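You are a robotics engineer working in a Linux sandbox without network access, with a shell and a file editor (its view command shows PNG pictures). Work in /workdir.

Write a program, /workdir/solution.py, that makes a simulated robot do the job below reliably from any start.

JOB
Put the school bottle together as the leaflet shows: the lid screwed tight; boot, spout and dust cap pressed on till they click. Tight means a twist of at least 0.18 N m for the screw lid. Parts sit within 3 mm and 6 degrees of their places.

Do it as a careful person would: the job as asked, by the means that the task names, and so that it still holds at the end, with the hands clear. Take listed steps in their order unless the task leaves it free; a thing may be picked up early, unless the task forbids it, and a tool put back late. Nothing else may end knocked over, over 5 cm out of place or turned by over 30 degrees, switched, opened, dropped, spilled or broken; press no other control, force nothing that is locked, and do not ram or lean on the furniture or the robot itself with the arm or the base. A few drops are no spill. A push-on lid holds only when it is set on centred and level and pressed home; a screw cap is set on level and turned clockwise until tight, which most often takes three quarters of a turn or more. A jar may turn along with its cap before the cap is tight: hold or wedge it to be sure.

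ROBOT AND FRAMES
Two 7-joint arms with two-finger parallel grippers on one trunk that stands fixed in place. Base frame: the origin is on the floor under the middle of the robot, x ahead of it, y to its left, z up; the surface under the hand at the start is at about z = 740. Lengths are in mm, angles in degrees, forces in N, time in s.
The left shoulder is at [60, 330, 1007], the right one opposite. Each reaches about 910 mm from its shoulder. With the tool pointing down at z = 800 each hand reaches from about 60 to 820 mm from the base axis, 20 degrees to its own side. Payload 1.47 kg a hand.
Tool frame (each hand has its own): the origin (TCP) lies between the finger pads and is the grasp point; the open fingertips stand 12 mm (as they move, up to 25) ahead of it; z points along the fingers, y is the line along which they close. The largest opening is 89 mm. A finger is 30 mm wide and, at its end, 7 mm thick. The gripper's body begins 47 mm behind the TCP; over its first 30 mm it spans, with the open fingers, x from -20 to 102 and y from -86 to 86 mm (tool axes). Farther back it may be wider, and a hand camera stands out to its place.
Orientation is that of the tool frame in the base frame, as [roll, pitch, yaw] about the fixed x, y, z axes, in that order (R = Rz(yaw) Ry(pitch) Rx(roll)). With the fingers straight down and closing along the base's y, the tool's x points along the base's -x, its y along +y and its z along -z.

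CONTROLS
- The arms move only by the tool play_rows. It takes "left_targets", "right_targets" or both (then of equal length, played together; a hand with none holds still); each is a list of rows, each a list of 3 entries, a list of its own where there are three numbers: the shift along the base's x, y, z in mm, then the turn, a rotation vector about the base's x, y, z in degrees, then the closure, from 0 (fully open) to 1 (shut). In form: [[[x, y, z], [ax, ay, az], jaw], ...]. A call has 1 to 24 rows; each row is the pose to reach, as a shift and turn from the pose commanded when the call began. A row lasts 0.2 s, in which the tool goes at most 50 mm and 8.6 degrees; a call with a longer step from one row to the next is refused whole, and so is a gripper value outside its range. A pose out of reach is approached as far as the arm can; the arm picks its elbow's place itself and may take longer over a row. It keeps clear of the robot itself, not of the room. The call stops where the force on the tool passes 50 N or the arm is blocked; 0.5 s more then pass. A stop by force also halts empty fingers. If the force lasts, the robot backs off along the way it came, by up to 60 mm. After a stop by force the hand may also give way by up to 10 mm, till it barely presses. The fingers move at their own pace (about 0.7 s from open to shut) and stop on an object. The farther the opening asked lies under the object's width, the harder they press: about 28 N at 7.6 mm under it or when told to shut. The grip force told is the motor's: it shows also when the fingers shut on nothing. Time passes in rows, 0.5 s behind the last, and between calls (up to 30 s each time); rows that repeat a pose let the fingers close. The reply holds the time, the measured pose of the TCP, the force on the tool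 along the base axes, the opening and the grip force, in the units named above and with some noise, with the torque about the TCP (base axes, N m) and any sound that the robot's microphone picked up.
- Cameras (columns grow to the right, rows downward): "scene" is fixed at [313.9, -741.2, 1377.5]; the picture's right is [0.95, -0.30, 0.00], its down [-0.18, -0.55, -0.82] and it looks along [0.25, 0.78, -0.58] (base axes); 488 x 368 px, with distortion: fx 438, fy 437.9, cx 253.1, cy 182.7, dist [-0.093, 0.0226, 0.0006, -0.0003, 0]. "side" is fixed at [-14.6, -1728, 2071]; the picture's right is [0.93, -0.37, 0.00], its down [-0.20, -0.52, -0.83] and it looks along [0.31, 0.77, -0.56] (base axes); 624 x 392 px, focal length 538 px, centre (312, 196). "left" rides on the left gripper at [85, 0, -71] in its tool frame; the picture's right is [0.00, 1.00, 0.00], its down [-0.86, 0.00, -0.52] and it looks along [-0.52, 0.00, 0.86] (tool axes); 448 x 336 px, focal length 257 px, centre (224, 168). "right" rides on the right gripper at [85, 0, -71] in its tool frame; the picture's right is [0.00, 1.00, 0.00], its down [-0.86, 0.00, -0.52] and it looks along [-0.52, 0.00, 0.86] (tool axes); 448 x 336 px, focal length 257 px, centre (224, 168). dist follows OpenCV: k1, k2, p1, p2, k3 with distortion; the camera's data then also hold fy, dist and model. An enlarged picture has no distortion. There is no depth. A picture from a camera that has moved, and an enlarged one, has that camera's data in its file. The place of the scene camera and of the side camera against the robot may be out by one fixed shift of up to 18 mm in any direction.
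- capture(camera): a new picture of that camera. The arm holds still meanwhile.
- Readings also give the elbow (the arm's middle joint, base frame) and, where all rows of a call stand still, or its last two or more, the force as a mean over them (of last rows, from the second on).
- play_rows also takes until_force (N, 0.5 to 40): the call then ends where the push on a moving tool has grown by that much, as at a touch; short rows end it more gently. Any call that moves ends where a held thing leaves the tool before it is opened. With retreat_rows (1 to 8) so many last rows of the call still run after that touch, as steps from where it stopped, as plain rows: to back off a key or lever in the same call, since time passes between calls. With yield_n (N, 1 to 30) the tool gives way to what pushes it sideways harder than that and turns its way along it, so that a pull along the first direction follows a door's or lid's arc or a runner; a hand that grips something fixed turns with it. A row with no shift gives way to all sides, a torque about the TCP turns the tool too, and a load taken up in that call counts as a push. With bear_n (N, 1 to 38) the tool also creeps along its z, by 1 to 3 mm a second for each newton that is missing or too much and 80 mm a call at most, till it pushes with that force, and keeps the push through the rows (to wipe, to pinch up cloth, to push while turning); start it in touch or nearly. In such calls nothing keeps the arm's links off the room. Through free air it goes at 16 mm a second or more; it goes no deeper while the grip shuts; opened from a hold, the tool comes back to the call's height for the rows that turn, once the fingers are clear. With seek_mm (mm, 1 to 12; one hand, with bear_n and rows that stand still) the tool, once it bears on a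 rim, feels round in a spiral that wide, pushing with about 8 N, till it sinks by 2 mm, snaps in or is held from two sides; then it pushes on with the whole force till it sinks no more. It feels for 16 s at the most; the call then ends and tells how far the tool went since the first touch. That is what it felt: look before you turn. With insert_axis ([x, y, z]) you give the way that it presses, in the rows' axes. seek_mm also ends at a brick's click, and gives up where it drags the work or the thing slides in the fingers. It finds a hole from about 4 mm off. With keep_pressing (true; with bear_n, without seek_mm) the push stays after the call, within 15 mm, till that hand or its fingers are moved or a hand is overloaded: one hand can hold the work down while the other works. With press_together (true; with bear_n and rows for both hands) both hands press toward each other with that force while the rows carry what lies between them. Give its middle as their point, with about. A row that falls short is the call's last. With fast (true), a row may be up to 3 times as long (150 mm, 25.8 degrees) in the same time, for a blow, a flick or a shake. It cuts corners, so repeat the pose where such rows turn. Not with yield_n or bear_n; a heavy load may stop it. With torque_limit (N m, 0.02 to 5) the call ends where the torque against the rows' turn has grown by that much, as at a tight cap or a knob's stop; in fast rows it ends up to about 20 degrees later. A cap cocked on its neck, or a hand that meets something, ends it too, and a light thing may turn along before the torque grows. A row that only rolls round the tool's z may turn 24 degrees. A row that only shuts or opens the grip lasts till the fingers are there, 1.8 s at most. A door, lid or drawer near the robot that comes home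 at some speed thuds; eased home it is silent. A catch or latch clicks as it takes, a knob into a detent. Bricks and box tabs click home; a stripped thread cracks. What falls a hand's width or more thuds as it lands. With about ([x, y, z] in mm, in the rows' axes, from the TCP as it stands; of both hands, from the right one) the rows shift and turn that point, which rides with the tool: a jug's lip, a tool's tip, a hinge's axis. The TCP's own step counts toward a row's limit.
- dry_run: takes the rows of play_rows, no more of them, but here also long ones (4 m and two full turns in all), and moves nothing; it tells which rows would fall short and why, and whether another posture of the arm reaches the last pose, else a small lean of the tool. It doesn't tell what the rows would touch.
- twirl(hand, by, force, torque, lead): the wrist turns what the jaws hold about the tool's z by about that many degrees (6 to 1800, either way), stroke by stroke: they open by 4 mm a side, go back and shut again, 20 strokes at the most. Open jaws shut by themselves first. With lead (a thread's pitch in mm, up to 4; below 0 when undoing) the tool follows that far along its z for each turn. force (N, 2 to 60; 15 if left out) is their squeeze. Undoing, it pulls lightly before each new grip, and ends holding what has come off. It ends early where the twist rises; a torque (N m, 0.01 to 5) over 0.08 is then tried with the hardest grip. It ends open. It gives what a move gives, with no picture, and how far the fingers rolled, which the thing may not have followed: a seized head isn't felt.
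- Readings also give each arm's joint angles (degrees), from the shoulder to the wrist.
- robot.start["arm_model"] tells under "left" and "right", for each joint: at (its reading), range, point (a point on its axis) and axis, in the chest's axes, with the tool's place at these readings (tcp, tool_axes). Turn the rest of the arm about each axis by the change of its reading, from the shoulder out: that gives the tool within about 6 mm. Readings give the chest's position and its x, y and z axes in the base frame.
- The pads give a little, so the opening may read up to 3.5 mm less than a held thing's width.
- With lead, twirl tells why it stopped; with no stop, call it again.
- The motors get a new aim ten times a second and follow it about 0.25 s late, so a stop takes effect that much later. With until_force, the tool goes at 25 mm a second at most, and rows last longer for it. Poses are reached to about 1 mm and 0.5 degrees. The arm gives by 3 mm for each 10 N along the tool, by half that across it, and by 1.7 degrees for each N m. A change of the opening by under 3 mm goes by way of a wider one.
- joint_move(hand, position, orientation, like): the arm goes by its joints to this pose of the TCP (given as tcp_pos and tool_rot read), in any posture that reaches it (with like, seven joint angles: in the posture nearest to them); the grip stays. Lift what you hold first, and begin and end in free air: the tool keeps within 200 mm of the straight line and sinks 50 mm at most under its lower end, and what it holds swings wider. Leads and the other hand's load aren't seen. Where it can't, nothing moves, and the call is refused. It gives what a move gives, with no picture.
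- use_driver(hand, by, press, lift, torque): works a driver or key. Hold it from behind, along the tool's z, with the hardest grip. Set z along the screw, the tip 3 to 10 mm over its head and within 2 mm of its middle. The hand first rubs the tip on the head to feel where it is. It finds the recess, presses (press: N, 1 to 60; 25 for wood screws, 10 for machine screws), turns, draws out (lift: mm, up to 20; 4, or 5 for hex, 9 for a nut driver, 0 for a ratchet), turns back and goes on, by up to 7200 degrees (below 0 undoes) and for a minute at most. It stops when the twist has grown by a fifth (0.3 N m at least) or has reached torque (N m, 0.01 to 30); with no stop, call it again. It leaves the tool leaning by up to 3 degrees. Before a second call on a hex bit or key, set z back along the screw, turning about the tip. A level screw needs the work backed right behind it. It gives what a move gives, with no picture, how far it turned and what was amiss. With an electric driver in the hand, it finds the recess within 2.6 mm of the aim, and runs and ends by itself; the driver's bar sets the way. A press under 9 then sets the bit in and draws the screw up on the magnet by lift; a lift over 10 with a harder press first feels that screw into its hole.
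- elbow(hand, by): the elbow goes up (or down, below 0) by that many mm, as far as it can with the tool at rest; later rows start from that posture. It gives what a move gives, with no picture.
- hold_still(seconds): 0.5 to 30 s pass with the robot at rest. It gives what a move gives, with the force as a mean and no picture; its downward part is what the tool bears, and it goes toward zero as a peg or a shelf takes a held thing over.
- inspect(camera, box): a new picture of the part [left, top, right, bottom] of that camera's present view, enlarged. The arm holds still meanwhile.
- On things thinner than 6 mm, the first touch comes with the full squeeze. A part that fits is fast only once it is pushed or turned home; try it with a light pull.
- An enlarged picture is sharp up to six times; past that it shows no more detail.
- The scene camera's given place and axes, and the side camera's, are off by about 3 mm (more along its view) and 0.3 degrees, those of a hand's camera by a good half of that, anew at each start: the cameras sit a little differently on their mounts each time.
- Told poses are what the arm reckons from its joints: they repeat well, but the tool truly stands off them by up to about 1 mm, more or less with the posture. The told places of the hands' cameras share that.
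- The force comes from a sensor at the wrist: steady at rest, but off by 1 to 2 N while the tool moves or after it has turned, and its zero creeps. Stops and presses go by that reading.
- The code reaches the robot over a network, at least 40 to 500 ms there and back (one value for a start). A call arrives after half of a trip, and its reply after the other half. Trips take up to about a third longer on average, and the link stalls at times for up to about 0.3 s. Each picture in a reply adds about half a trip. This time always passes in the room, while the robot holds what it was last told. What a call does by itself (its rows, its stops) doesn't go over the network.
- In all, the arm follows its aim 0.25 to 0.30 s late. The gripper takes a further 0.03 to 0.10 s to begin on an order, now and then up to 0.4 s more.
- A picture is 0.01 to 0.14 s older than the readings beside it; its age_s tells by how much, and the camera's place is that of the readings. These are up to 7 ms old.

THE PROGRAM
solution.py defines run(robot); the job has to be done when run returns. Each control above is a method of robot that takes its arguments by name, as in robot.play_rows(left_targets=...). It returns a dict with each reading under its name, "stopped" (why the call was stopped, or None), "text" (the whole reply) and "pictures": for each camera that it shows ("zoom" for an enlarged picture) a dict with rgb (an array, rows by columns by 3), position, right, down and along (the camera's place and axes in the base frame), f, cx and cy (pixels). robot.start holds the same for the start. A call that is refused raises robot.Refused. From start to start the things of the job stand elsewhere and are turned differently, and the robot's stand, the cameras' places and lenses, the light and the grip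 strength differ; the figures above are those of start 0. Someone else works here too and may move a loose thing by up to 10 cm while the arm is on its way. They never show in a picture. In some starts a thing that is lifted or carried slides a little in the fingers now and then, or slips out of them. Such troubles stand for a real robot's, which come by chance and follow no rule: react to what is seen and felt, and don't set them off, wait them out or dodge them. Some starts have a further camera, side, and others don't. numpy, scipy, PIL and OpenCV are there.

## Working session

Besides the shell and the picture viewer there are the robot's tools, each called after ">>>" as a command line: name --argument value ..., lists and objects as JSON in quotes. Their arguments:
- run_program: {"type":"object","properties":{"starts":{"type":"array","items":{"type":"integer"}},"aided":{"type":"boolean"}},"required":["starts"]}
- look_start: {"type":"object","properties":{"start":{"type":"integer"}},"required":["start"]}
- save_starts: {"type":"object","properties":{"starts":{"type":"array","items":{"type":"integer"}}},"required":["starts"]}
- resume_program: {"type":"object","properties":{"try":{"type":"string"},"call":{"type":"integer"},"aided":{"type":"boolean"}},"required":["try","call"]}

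Start 0 reads:
clock: 0.0
left_tcp_pos: [431.0, 169.1, 1004.2]
left_tool_rot: [-179.9, 0.0, -179.7]
left_contact_force: [0.0, 0.0, 0.0]
left_ft_torque: [0.0, 0.0, 0.0]
left_width: 88.8
left_grip_force: 0.0
left_joint angles: [39.0, -14.2, -14.1, 125.2, -3.6, 68.6, -153.2]
left_elbow: [50.0, 354.1, 1304.0]
right_tcp_pos: [396.6, -237.4, 1073.0]
right_tool_rot: [180.0, 0.0, -179.8]
right_contact_force: [0.0, 0.0, 0.0]
right_ft_torque: [0.0, 0.0, 0.0]
right_width: 88.8
right_grip_force: 0.0
right_joint angles: [76.4, -39.1, -43.0, 122.3, -25.5, 88.5, -139.0]
right_elbow: [59.0, -489.1, 1258.0]
chest position: [0.1, -0.0, 1007.0]
chest axes: [[1.0, 0.0004, 0.0], [-0.0004, 1.0, 0.0], [0.0, 0.0, 1.0]]
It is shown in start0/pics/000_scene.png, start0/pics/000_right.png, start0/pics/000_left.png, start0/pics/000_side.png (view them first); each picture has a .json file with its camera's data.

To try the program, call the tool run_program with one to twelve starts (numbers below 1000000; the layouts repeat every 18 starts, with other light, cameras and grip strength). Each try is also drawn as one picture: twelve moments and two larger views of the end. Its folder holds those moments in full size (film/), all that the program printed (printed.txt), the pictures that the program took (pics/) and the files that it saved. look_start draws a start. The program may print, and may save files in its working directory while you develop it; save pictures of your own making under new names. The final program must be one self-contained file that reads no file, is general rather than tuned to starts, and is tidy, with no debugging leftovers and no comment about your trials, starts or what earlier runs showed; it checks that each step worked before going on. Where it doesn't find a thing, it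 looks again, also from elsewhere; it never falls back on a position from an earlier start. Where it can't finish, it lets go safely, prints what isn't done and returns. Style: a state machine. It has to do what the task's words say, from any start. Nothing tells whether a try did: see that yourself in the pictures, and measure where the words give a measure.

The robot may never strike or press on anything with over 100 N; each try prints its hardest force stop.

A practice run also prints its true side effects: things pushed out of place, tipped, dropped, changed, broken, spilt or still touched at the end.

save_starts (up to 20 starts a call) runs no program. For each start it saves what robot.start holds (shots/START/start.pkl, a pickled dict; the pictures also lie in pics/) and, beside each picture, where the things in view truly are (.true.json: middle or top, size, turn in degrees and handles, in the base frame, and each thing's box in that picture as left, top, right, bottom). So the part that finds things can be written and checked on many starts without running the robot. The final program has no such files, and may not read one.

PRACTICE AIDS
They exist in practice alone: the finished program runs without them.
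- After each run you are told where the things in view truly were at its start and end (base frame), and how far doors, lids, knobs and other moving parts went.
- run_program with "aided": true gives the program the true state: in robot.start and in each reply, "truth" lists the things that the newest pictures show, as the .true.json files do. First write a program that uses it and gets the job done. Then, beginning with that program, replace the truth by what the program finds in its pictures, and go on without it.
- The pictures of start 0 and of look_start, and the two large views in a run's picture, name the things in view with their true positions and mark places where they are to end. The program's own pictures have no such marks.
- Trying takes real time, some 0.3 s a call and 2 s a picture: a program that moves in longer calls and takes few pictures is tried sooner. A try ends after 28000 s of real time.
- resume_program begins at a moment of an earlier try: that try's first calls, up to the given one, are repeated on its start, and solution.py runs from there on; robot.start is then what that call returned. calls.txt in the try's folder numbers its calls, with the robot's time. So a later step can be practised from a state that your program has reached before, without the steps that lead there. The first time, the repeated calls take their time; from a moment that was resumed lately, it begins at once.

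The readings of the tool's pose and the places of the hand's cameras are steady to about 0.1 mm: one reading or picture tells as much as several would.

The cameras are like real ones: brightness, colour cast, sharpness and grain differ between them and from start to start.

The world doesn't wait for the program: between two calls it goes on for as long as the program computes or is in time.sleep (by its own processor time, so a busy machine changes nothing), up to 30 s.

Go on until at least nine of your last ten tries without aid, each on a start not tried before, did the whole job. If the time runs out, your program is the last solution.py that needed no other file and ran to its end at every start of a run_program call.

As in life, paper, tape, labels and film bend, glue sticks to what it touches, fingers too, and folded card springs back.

```bash
cd /workdir; ls -laR . | head -50; nproc; free -g; python3 -V; for f in start0/pics/*.json; do echo $f; cat $f; echo; done
```

```text
.:
total 16
drwxr-xr-x  4 agent agent 4096 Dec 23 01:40 .
drwxr-xr-x 22 root  root  4096 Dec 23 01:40 ..
drwxr-xr-x  2 agent agent 4096 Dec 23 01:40 pics
drwxr-xr-x  3 agent agent 4096 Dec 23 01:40 start0

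./pics:
total 8
drwxr-xr-x 2 agent agent 4096 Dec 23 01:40 .
drwxr-xr-x 4 agent agent 4096 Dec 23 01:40 ..

./start0:
total 12
drwxr-xr-x 3 agent agent 4096 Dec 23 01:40 .
drwxr-xr-x 4 agent agent 4096 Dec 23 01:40 ..
drwxr-xr-x 2 agent agent 4096 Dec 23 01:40 pics

./start0/pics:
total 1092
drwxr-xr-x 2 agent agent   4096 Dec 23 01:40 .
drwxr-xr-x 3 agent agent   4096 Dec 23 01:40 ..
-rw-r--r-- 1 agent agent    193 Jan  1  1970 000_left.json
-rw-r--r-- 1 agent agent 209636 Jan  1  1970 000_left.png
-rw-r--r-- 1 agent agent    194 Jan  1  1970 000_right.json
-rw-r--r-- 1 agent agent 207685 Jan  1  1970 000_right.png
-rw-r--r-- 1 agent agent    275 Jan  1  1970 000_scene.json
-rw-r--r-- 1 agent agent 318311 Jan  1  1970 000_scene.png
-rw-r--r-- 1 agent agent    197 Jan  1  1970 000_side.json
-rw-r--r-- 1 agent agent 351560 Jan  1  1970 000_side.png
2
               total        used        free      shared  buff/cache   available
Mem:               3           0           3           0           0           3
Swap:              0           0           0
Python 3.13.15
start0/pics/000_left.json
{"position": [346.0, 168.9, 1074.9], "right": [-0.0039, 1.0, -0.0012], "down": [0.8557, 0.004, 0.5174], "along": [0.5174, 0.0009, -0.8558], "f": 257.4, "cx": 224.0, "cy": 168.0, "age_s": 0.035}
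start0/pics/000_right.json
{"position": [311.8, -238.1, 1144.2], "right": [-0.0018, 1.0, 0.0014], "down": [0.8552, 0.0008, 0.5183], "along": [0.5183, 0.0021, -0.8552], "f": 257.4, "cx": 224.0, "cy": 168.0, "age_s": 0.034}
start0/pics/000_scene.json
{"position": [313.9, -741.2, 1377.5], "right": [0.9526, -0.3043, 0.0], "down": [-0.1752, -0.5484, -0.8177], "along": [0.2488, 0.7789, -0.5757], "f": 438.0, "cx": 253.1, "cy": 182.7, "fy": 437.9, "dist": [-0.093, 0.0226, 0.0006, -0.0003, 0], "model": "radial", "age_s": 0.109}
start0/pics/000_side.json
{"position": [-14.6, -1728.0, 2071.0], "right": [0.9297, -0.3682, 0.0], "down": [-0.205, -0.5175, -0.8308], "along": [0.3059, 0.7724, -0.5566], "f": 538.5, "cx": 312.0, "cy": 196.0, "age_s": 0.054}
```

View /workdir/start0/pics/000_scene.png

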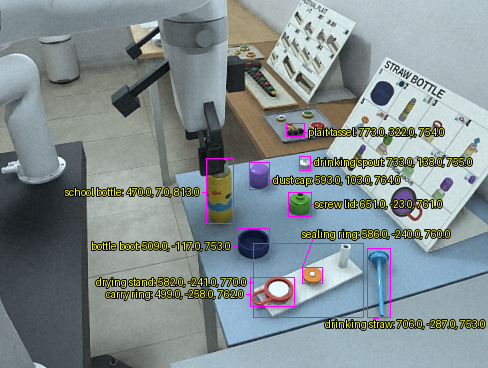

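View /workdir/start0/pics/000_right.png

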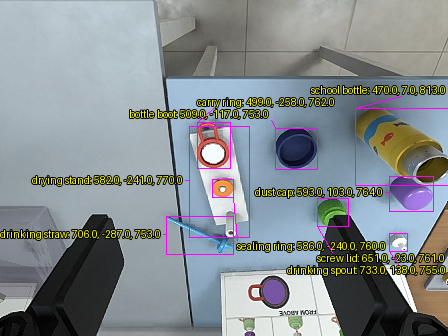

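View /workdir/start0/pics/000_left.png

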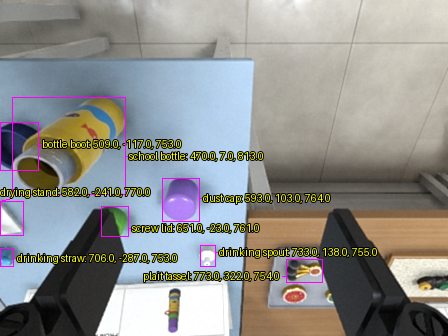

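View /workdir/start0/pics/000_side.png

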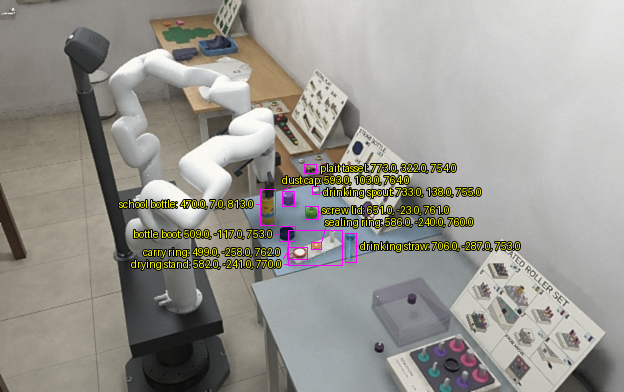

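>>> save_starts --starts '[0,1,2,3,4,5,6,7,8,9,10,11,12,13,14,15,16,17]'

```text
shots/0: start.pkl, pics/000_scene.true.json, pics/000_right.true.json, pics/000_left.true.json, pics/000_side.true.json
shots/1: start.pkl, pics/000_scene.true.json, pics/000_right.true.json, pics/000_left.true.json, pics/000_side.true.json
shots/2: start.pkl, pics/000_scene.true.json, pics/000_right.true.json, pics/000_left.true.json, pics/000_side.true.json
shots/3: start.pkl, pics/000_scene.true.json, pics/000_right.true.json, pics/000_left.true.json, pics/000_side.true.json
shots/4: start.pkl, pics/000_scene.true.json, pics/000_right.true.json, pics/000_left.true.json, pics/000_side.true.json
shots/5: start.pkl, pics/000_scene.true.json, pics/000_right.true.json, pics/000_left.true.json, pics/000_side.true.json
shots/6: start.pkl, pics/000_scene.true.json, pics/000_right.true.json, pics/000_left.true.json, pics/000_side.true.json
shots/7: start.pkl, pics/000_scene.true.json, pics/000_right.true.json, pics/000_left.true.json, pics/000_side.true.json
shots/8: start.pkl, pics/000_scene.true.json, pics/000_right.true.json, pics/000_left.true.json, pics/000_side.true.json
shots/9: start.pkl, pics/000_scene.true.json, pics/000_right.true.json, pics/000_left.true.json, pics/000_side.true.json
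shots/10: start.pkl, pics/000_scene.true.json, pics/000_right.true.json, pics/000_left.true.json, pics/000_side.true.json
shots/11: start.pkl, pics/000_scene.true.json, pics/000_right.true.json, pics/000_left.true.json, pics/000_side.true.json
shots/12: start.pkl, pics/000_scene.true.json, pics/000_right.true.json, pics/000_left.true.json, pics/000_side.true.json
shots/13: start.pkl, pics/000_scene.true.json, pics/000_right.true.json, pics/000_left.true.json, pics/000_side.true.json
shots/14: start.pkl, pics/000_scene.true.json, pics/000_right.true.json, pics/000_left.true.json, pics/000_side.true.json
shots/15: start.pkl, pics/000_scene.true.json, pics/000_right.true.json, pics/000_left.true.json, pics/000_side.true.json
shots/16: start.pkl, pics/000_scene.true.json, pics/000_right.true.json, pics/000_left.true.json, pics/000_side.true.json
shots/17: start.pkl, pics/000_scene.true.json, pics/000_right.true.json, pics/000_left.true.json, pics/000_side.true.json
```

```bash
cd /workdir; cat > solution.py <<'E'
import numpy as np
def run(robot):
    s=robot.start
    for k,v in s.items():
        if k!='pictures': print(k, v)
    print([m for m in dir(robot) if not m.startswith('_')])
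    r=robot.inspect(camera='scene', box=[320,50,488,250])
    print(r.keys(), r['text'])
    print({k:(v if k!='rgb' else v.shape) for k,v in r['pictures']['zoom'].items()})
    r=robot.inspect(camera='scene', box=[350,70,450,160])
    r=robot.inspect(camera='scene', box=[400,90,488,180])
    r=robot.inspect(camera='scene', box=[330,110,430,200])
    r=robot.inspect(camera='scene', box=[370,150,470,240])
    r=robot.inspect(camera='scene', box=[190,140,400,330])
    r=robot.inspect(camera='right', box=[150,100,448,336])
E
```

```text
(no output)
```

>>> run_program --starts '[0]' --aided true

```text
start 0: the program ran to its end; ended at 2 s after 7 calls; force stops 0; side effects: none; picture: runs/002_start0/film.png
truly, at the start (base frame, mm): bottle boot middle [509.0, -117.0, 753.0], turned 25.0 degrees; carry ring middle [499.0, -258.0, 762.0], turned -168.0 degrees; drinking straw middle [706.0, -287.0, 753.0], turned 151.0 degrees; sealing ring middle [586.0, -240.0, 760.0], turned 102.0 degrees; school bottle middle [470.0, 7.0, 813.0], turned 119.0 degrees; screw lid middle [651.0, -23.0, 761.0], turned 154.0 degrees; drinking spout middle [733.0, 138.0, 755.0], turned 54.0 degrees; dust cap middle [593.0, 103.0, 764.0], turned -29.0 degrees; drying stand middle [582.0, -241.0, 770.0], turned -78.0 degrees; plait tassel middle [773.0, 322.0, 754.0], turned -90.0 degrees
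truly, at the end (base frame, mm): bottle boot middle [509.0, -117.0, 753.0], turned 25.0 degrees; carry ring middle [499.0, -258.0, 762.0], turned -168.0 degrees; drinking straw middle [706.0, -287.0, 753.0], turned 151.0 degrees; sealing ring middle [586.0, -240.0, 760.0], turned 102.0 degrees; school bottle middle [470.0, 7.0, 813.0], turned 119.0 degrees; screw lid middle [651.0, -23.0, 761.0], turned 154.0 degrees; drinking spout middle [733.0, 138.0, 755.0], turned 54.0 degrees; dust cap middle [593.0, 103.0, 764.0], turned -29.0 degrees; drying stand middle [582.0, -241.0, 770.0], turned -78.0 degrees; plait tassel middle [773.0, 322.0, 754.0], turned -90.0 degrees
, 'tilt': 0, 'foot_top_z': [740.0, 781.0]}, {'name': 'drinking spout', 'centre': [733.0, 138.0, 755.0], 'size': [28.0, 28.0, 31.0], 'yaw': 54.0, 'tilt': 0, 'foot_top_z': [740.0, 771.0]}, {'name': 'dust cap', 'centre': [593.0, 103.0, 764.0], 'size': [50.0, 50.0, 48.0], 'yaw': -29.0, 'tilt': 0, 'foot_top_z': [740.0, 788.0]}, {'name': 'drying stand', 'centre': [582.0, -241.0, 770.0], 'size': [70.0, 210.0, 60.0], 'yaw': -78.0, 'tilt': 0, 'foot_top_z': [740.0, 800.0]}, {'name': 'plait tassel', 'centre': [773.0, 322.0, 754.0], 'size': [68.0, 55.0, 18.0], 'yaw': -90.0, 'tilt': 0, 'foot_top_z': [745.0, 763.0]}]
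arm_model {'left': {'at': [38.96, -14.2, -14.14, 125.16, -3.56, 68.64, -153.21], 'range': [[-175.0, 175.0], [-116.0, 118.0], [-175.0, 175.0], [-3.0, 181.0], [-175.0, 175.0], [-95.0, 178.0], [-175.0, 175.0]], 'point': [[60.0, 330.0, 0.0], [60.0, 330.0, 0.0], [4.1, 375.2, 284.0], [50.5, 354.1, 296.5], [363.2, 203.3, 244.0], [363.2, 203.3, 244.0], [431.2, 169.1, 147.0]], 'axis': [[0.0, 0.0, -1.0], [0.6288, 0.7776, 0.0], [0.1908, -0.1543, -0.9694], [0.4256, 0.9029, -0.0599], [-0.833, 0.4168, 0.3638], [0.4467, 0.8947, -0.0022], [0.0006, 0.0021, 1.0]], 'slides': [False, False, False, False, False, False, False], 'tcp': [431.1, 168.8, -2.8], 'tool_axes': [[-1.0, -0.0045, 0.0007], [-0.0045, 1.0, -0.0021], [-0.0006, -0.0021, -1.0]]}, 'right': {'at': [76.4, -39.14, -43.04, 122.34, -25.52, 88.52, -138.96], 'range': [[-175.0, 175.0], [-116.0, 118.0], [-175.0, 175.0], [-3.0, 181.0], [-175.0, 175.0], [-95.0, 178.0], [-175.0, 175.0]], 'point': [[60.0, -330.0, 0.0], [60.0, -330.0, 0.0], [16.5, -509.8, 227.2], [58.3, -489.3, 251.5], [339.4, -287.9, 312.8], [339.4, -287.9, 312.8], [396.6, -237.8, 215.9]], 'axis': [[0.0, 0.0, 1.0], [-0.972, 0.2351, 0.0], [-0.1484, -0.6136, 0.7756], [-0.5859, 0.6864, 0.4309], [0.7525, 0.6581, -0.025], [-0.6583, 0.7528, 0.0001], [0.0004, 0.0006, -1.0]], 'slides': [False, False, False, False, False, False, False], 'tcp': [396.7, -237.7, 66.1], 'tool_axes': [[-1.0, -0.0023, -0.0004], [-0.0023, 1.0, 0.0006], [0.0004, 0.0006, -1.0]]}}
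['Refused', 'start']
dict_keys(['stopped', 'text', '1.80 times; it has an f, cx and cy of its own', 'truth', 'pictures']) 1.80 times; it has an f, cx and cy of its own
{'position': array([ 313.9, -741.2, 1377.5]), 'right': array([ 0.9526, -0.3043,  0.    ]), 'down': array([-0.1752, -0.5484, -0.8177]), 'along': array([ 0.2488,  0.7789, -0.5757]), 'f': 788.4, 'cx': 6.7, 'cy': 247.8, 'age_s': 0.08, 'rgb': (372, 488, 3)}
```

```bash
cd /workdir; ls -R runs | head -60; cat runs/002_start0/printed.txt | head -c 5000; echo; cat runs/002_start0/calls.txt; cat shots/0/pics/000_scene.true.json
```

```text
runs:
002_start0

runs/002_start0:
calls.txt
film
film.png
pics
printed.txt
solution.py

runs/002_start0/film:
00_0s.png
01_0s.png
02_0s.png
03_0s.png
04_0s.png
05_0s.png
06_2s.png
07_2s.png
08_2s.png
09_2s.png
10_2s.png
11_2s.png

runs/002_start0/pics:
000_left.json
000_left.png
000_right.json
000_right.png
000_scene.json
000_scene.png
000_side.json
000_side.png
001_zoom.json
001_zoom.png
002_zoom.json
002_zoom.png
003_zoom.json
003_zoom.png
004_zoom.json
004_zoom.png
005_zoom.json
005_zoom.png
006_zoom.json
006_zoom.png
007_zoom.json
007_zoom.png
stopped None
text clock: 0.0
left_tcp_pos: [431.0, 169.1, 1004.2]
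left_tool_rot: [-179.9, 0.0, -179.7]
left_contact_force: [0.0, 0.0, 0.0]
left_ft_torque: [0.0, 0.0, 0.0]
left_width: 88.8
left_grip_force: 0.0
left_joint angles: [39.0, -14.2, -14.1, 125.2, -3.6, 68.6, -153.2]
left_elbow: [50.0, 354.1, 1304.0]
right_tcp_pos: [396.6, -237.4, 1073.0]
right_tool_rot: [180.0, 0.0, -179.8]
right_contact_force: [0.0, 0.0, 0.0]
right_ft_torque: [0.0, 0.0, 0.0]
right_width: 88.8
right_grip_force: 0.0
right_joint angles: [76.4, -39.1, -43.0, 122.3, -25.5, 88.5, -139.0]
right_elbow: [59.0, -489.1, 1258.0]
chest position: [0.1, -0.0, 1007.0]
chest axes: [[1.0, 0.0004, 0.0], [-0.0004, 1.0, 0.0], [0.0, 0.0, 1.0]]
clock 0.0
left_tcp_pos [431.0, 169.1, 1004.2]
left_tool_rot [-179.9, 0.0, -179.7]
left_contact_force [0.0, 0.0, 0.0]
left_ft_torque [0.0, 0.0, 0.0]
left_width 88.8
left_grip_force 0.0
left_joint angles [39.0, -14.2, -14.1, 125.2, -3.6, 68.6, -153.2]
left_elbow [50.0, 354.1, 1304.0]
right_tcp_pos [396.6, -237.4, 1073.0]
right_tool_rot [180.0, 0.0, -179.8]
right_contact_force [0.0, 0.0, 0.0]
right_ft_torque [0.0, 0.0, 0.0]
right_width 88.8
right_grip_force 0.0
right_joint angles [76.4, -39.1, -43.0, 122.3, -25.5, 88.5, -139.0]
right_elbow [59.0, -489.1, 1258.0]
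chest position [0.1, -0.0, 1007.0]
chest axes [[1.0, 0.0004, 0.0], [-0.0004, 1.0, 0.0], [0.0, 0.0, 1.0]]
truth [{'name': 'bottle boot', 'centre': [509.0, -117.0, 753.0], 'size': [64.0, 64.0, 26.0], 'yaw': 25.0, 'tilt': 0, 'foot_top_z': [740.0, 766.0]}, {'name': 'carry ring', 'centre': [499.0, -258.0, 762.0], 'size': [82.0, 54.0, 8.0], 'yaw': -168.0, 'tilt': 0, 'foot_top_z': [758.0, 766.0]}, {'name': 'drinking straw', 'centre': [706.0, -287.0, 753.0], 'size': [41.0, 41.0, 151.0], 'yaw': 151.0, 'tilt': 83, 'foot_top_z': [719.0, 788.0]}, {'name': 'sealing ring', 'centre': [586.0, -240.0, 760.0], 'size': [38.0, 38.0, 4.0], 'yaw': 102.0, 'tilt': 0, 'foot_top_z': [758.0, 762.0]}, {'name': 'school bottle', 'centre': [470.0, 7.0, 813.0], 'size': [56.0, 56.0, 146.0], 'yaw': 119.0, 'tilt': 0, 'foot_top_z': [740.0, 886.0]}, {'name': 'screw lid', 'centre': [651.0, -23.0, 761.0], 'size': [52.0, 52.0, 41.0], 'yaw': 154.0, 'tilt': 0, 'foot_top_z': [740.0, 781.0]}, {'name': 'drinking spout', 'centre': [733.0, 138.0, 755.0], 'size': [28.0, 28.0, 31.0], 'yaw': 54.0, 'tilt': 0, 'foot_top_z': [740.0, 771.0]}, {'name': 'dust cap', 'centre': [593.0, 103.0, 764.0], 'size': [50.0, 50.0, 48.0], 'yaw': -29.0, 'tilt': 0, 'foot_top_z': [740.0, 788.0]}, {'name': 'drying stand', 'centre': [582.0, -241.0, 770.0], 'size': [70.0, 210.0, 60.0], 'yaw': -78.0, 'tilt': 0, 'foot_top_z': [740.0, 800.0]}, {'name': 'plait tassel', 'centre': [773.0, 322.0, 754.0], 'size': [68.0, 55.0, 18.0], 'yaw': -90.0, 'tilt': 0, 'foot_top_z': [745.0, 763.0]}]
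arm_model {'left': {'at': [38.96, -14.2, -14.14, 125.16, -3.56, 68.64, -153.21], 'range': [[-175.0, 175.0], [-116.0, 118.0], [-175.0, 175.0], [-3.0, 181.0], [-175.0, 175.0], [-95.0, 178.0], [-175.0, 175.0]], 'point': [[60.0, 330.0, 0.0], [60.0, 330.0, 0.0], [4.1, 375.2, 284.0], [50.5, 354.1, 296.5], [363.2, 203.3, 244.0], [363.2, 203.3, 244.0], [431.2, 169.1, 147.0]], 'axis': [[0.0, 0.0, -1.0], [0.6288, 0.7776, 0.0], [0.1908, -0.1543, -0.9694], [0.4256, 0.9029, -0.0599], [-0.833, 0.4168, 0.3638], [0.4467, 0.8947, -0.0022], [0.0006, 0.0021, 1.0]], 'slides': [False, False, False, False, False, False, False], 'tcp': [431.1, 168.8, -2.8], 'tool_axes': [[-1.0, -0.0045, 0.0007], [-0.0045, 1.0, -0.0021], [-0.0006, -0.0021, -1.0]]}, 'right': {'at': [76.4, -39.14, -43.04, 122.34, -25.52, 88.52, -138.96], 'range': [[-175.0, 175.0], [-116.0, 118.0], [-175.0, 175.0], [-3.0, 181.0], [-175.0, 175.0], [-95.0, 178.0], [-175.0, 175.0]], 'point': [[60.0, -330.0, 0.0], [60.0, -330.0, 0.0], [16.5, -509.8, 227.2], [58.3, -489.3, 251.5], [339.4, -287.9, 312.8], [339.4, -287.9, 312.8], [396.6, -237.8, 215.9]], 'axis': [[0.0, 0.0, 1.0], [-0.972, 0.2351, 0.0], [-0.1484, -0.6136, 0.7756], [-0.5859, 0.6864, 0.4309], [0.7525, 0.6581, -0.025], [-0.6583, 0.7528, 0.0001], [0.0004, 0.0006, -1.0]], 'slides': [False, False, False, False, False, False, False], 'tcp': [396.7, -237.7, 66.1], 'tool_axes': [[-1.0, -0.0023, -0.0004], [-0.0023, 1.0, 0.0006], [0.0004, 0.0006, -1.0]]}}
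['Refused', 'start']
dict_keys(['stopped', 'text', '1.80 times; it has an f, cx and cy of its own', 'truth', 'pictures']) 1.80 times; it has an f, cx and cy of its own
{'position': array([ 313.9, -741.2, 1377.5]), 'right': array([ 0.9526, -0.3043,  0.    ]), 'down': array([-0.1752, -0.5484, -0.8177]), 'along': array([ 0.2488,  0.7789, -0.5757]), 'f': 788.4, 'cx': 6.7, 'cy': 247.8, 'age_s': 0.08, 'rgb': (372, 488, 3)}

1 0.2 s inspect
2 0.5 s inspect
3 0.8 s inspect
4 1.2 s inspect
5 1.5 s inspect
6 1.9 s inspect
7 2.2 s inspect
{"time_s": 0.0, "things": [{"name": "bottle boot", "centre": [509.0, -117.0, 753.0], "size": [64.0, 64.0, 26.0], "yaw": 25.0, "tilt": 0, "foot_top_z": [740.0, 766.0], "box": [237, 228, 269, 259]}, {"name": "carry ring", "centre": [499.0, -258.0, 762.0], "size": [82.0, 54.0, 8.0], "yaw": -168.0, "tilt": 0, "foot_top_z": [758.0, 766.0], "box": [250, 277, 294, 306]}, {"name": "drinking straw", "centre": [706.0, -287.0, 753.0], "size": [41.0, 41.0, 151.0], "yaw": 151.0, "tilt": 83, "foot_top_z": [719.0, 788.0], "box": [367, 248, 390, 317]}, {"name": "sealing ring", "centre": [586.0, -240.0, 760.0], "size": [38.0, 38.0, 4.0], "yaw": 102.0, "tilt": 0, "foot_top_z": [758.0, 762.0], "box": [302, 267, 322, 283]}, {"name": "school bottle", "centre": [470.0, 7.0, 813.0], "size": [56.0, 56.0, 146.0], "yaw": 119.0, "tilt": 0, "foot_top_z": [740.0, 886.0], "box": [206, 158, 233, 223]}, {"name": "screw lid", "centre": [651.0, -23.0, 761.0], "size": [52.0, 52.0, 41.0], "yaw": 154.0, "tilt": 0, "foot_top_z": [740.0, 781.0], "box": [288, 192, 311, 216]}, {"name": "drinking spout", "centre": [733.0, 138.0, 755.0], "size": [28.0, 28.0, 31.0], "yaw": 54.0, "tilt": 0, "foot_top_z": [740.0, 771.0], "box": [299, 156, 310, 170]}, {"name": "dust cap", "centre": [593.0, 103.0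, 764.0], "size": [50.0, 50.0, 48.0], "yaw": -29.0, "tilt": 0, "foot_top_z": [740.0, 788.0], "box": [249, 162, 269, 189]}, {"name": "drying stand", "centre": [582.0, -241.0, 770.0], "size": [70.0, 210.0, 60.0], "yaw": -78.0, "tilt": 0, "foot_top_z": [740.0, 800.0], "box": [253, 243, 363, 317]}, {"name": "plait tassel", "centre": [773.0, 322.0, 754.0], "size": [68.0, 55.0, 18.0], "yaw": -90.0, "tilt": 0, "foot_top_z": [745.0, 763.0], "box": [286, 123, 304, 136]}]}
```

```bash
cd /workdir; mkdir -p tools view; cat > tools/mont.py <<'E'
import sys
from PIL import Image, ImageDraw
def mont(out, files, cols=3, scale=1.0):
    ims=[Image.open(f).convert('RGB') for f in files]
    ims=[i.resize((int(i.width*scale),int(i.height*scale)),Image.LANCZOS) for i in ims]
    w=max(i.width for i in ims);h=max(i.height for i in ims)
    rows=(len(ims)+cols-1)//cols
    M=Image.new('RGB',(w*cols,h*rows))
    for k,i in enumerate(ims):
        M.paste(i,((k%cols)*w,(k//cols)*h))
        ImageDraw.Draw(M).text(((k%cols)*w+3,(k//cols)*h+3),'/'.join(files[k].split('/')[-3:]).replace('pics/',''),fill=(255,0,0))
    M.save(out)
if __name__=='__main__':
    mont(sys.argv[1], sys.argv[4:], int(sys.argv[2]), float(sys.argv[3]))
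E
python3 tools/mont.py view/a.png 2 1.8 runs/002_start0/pics/00[2-5]_zoom.png;python3 tools/mont.py view/b.png 2 1.8 runs/002_start0/pics/00[167]_zoom.png
```

```text
(no output)
```

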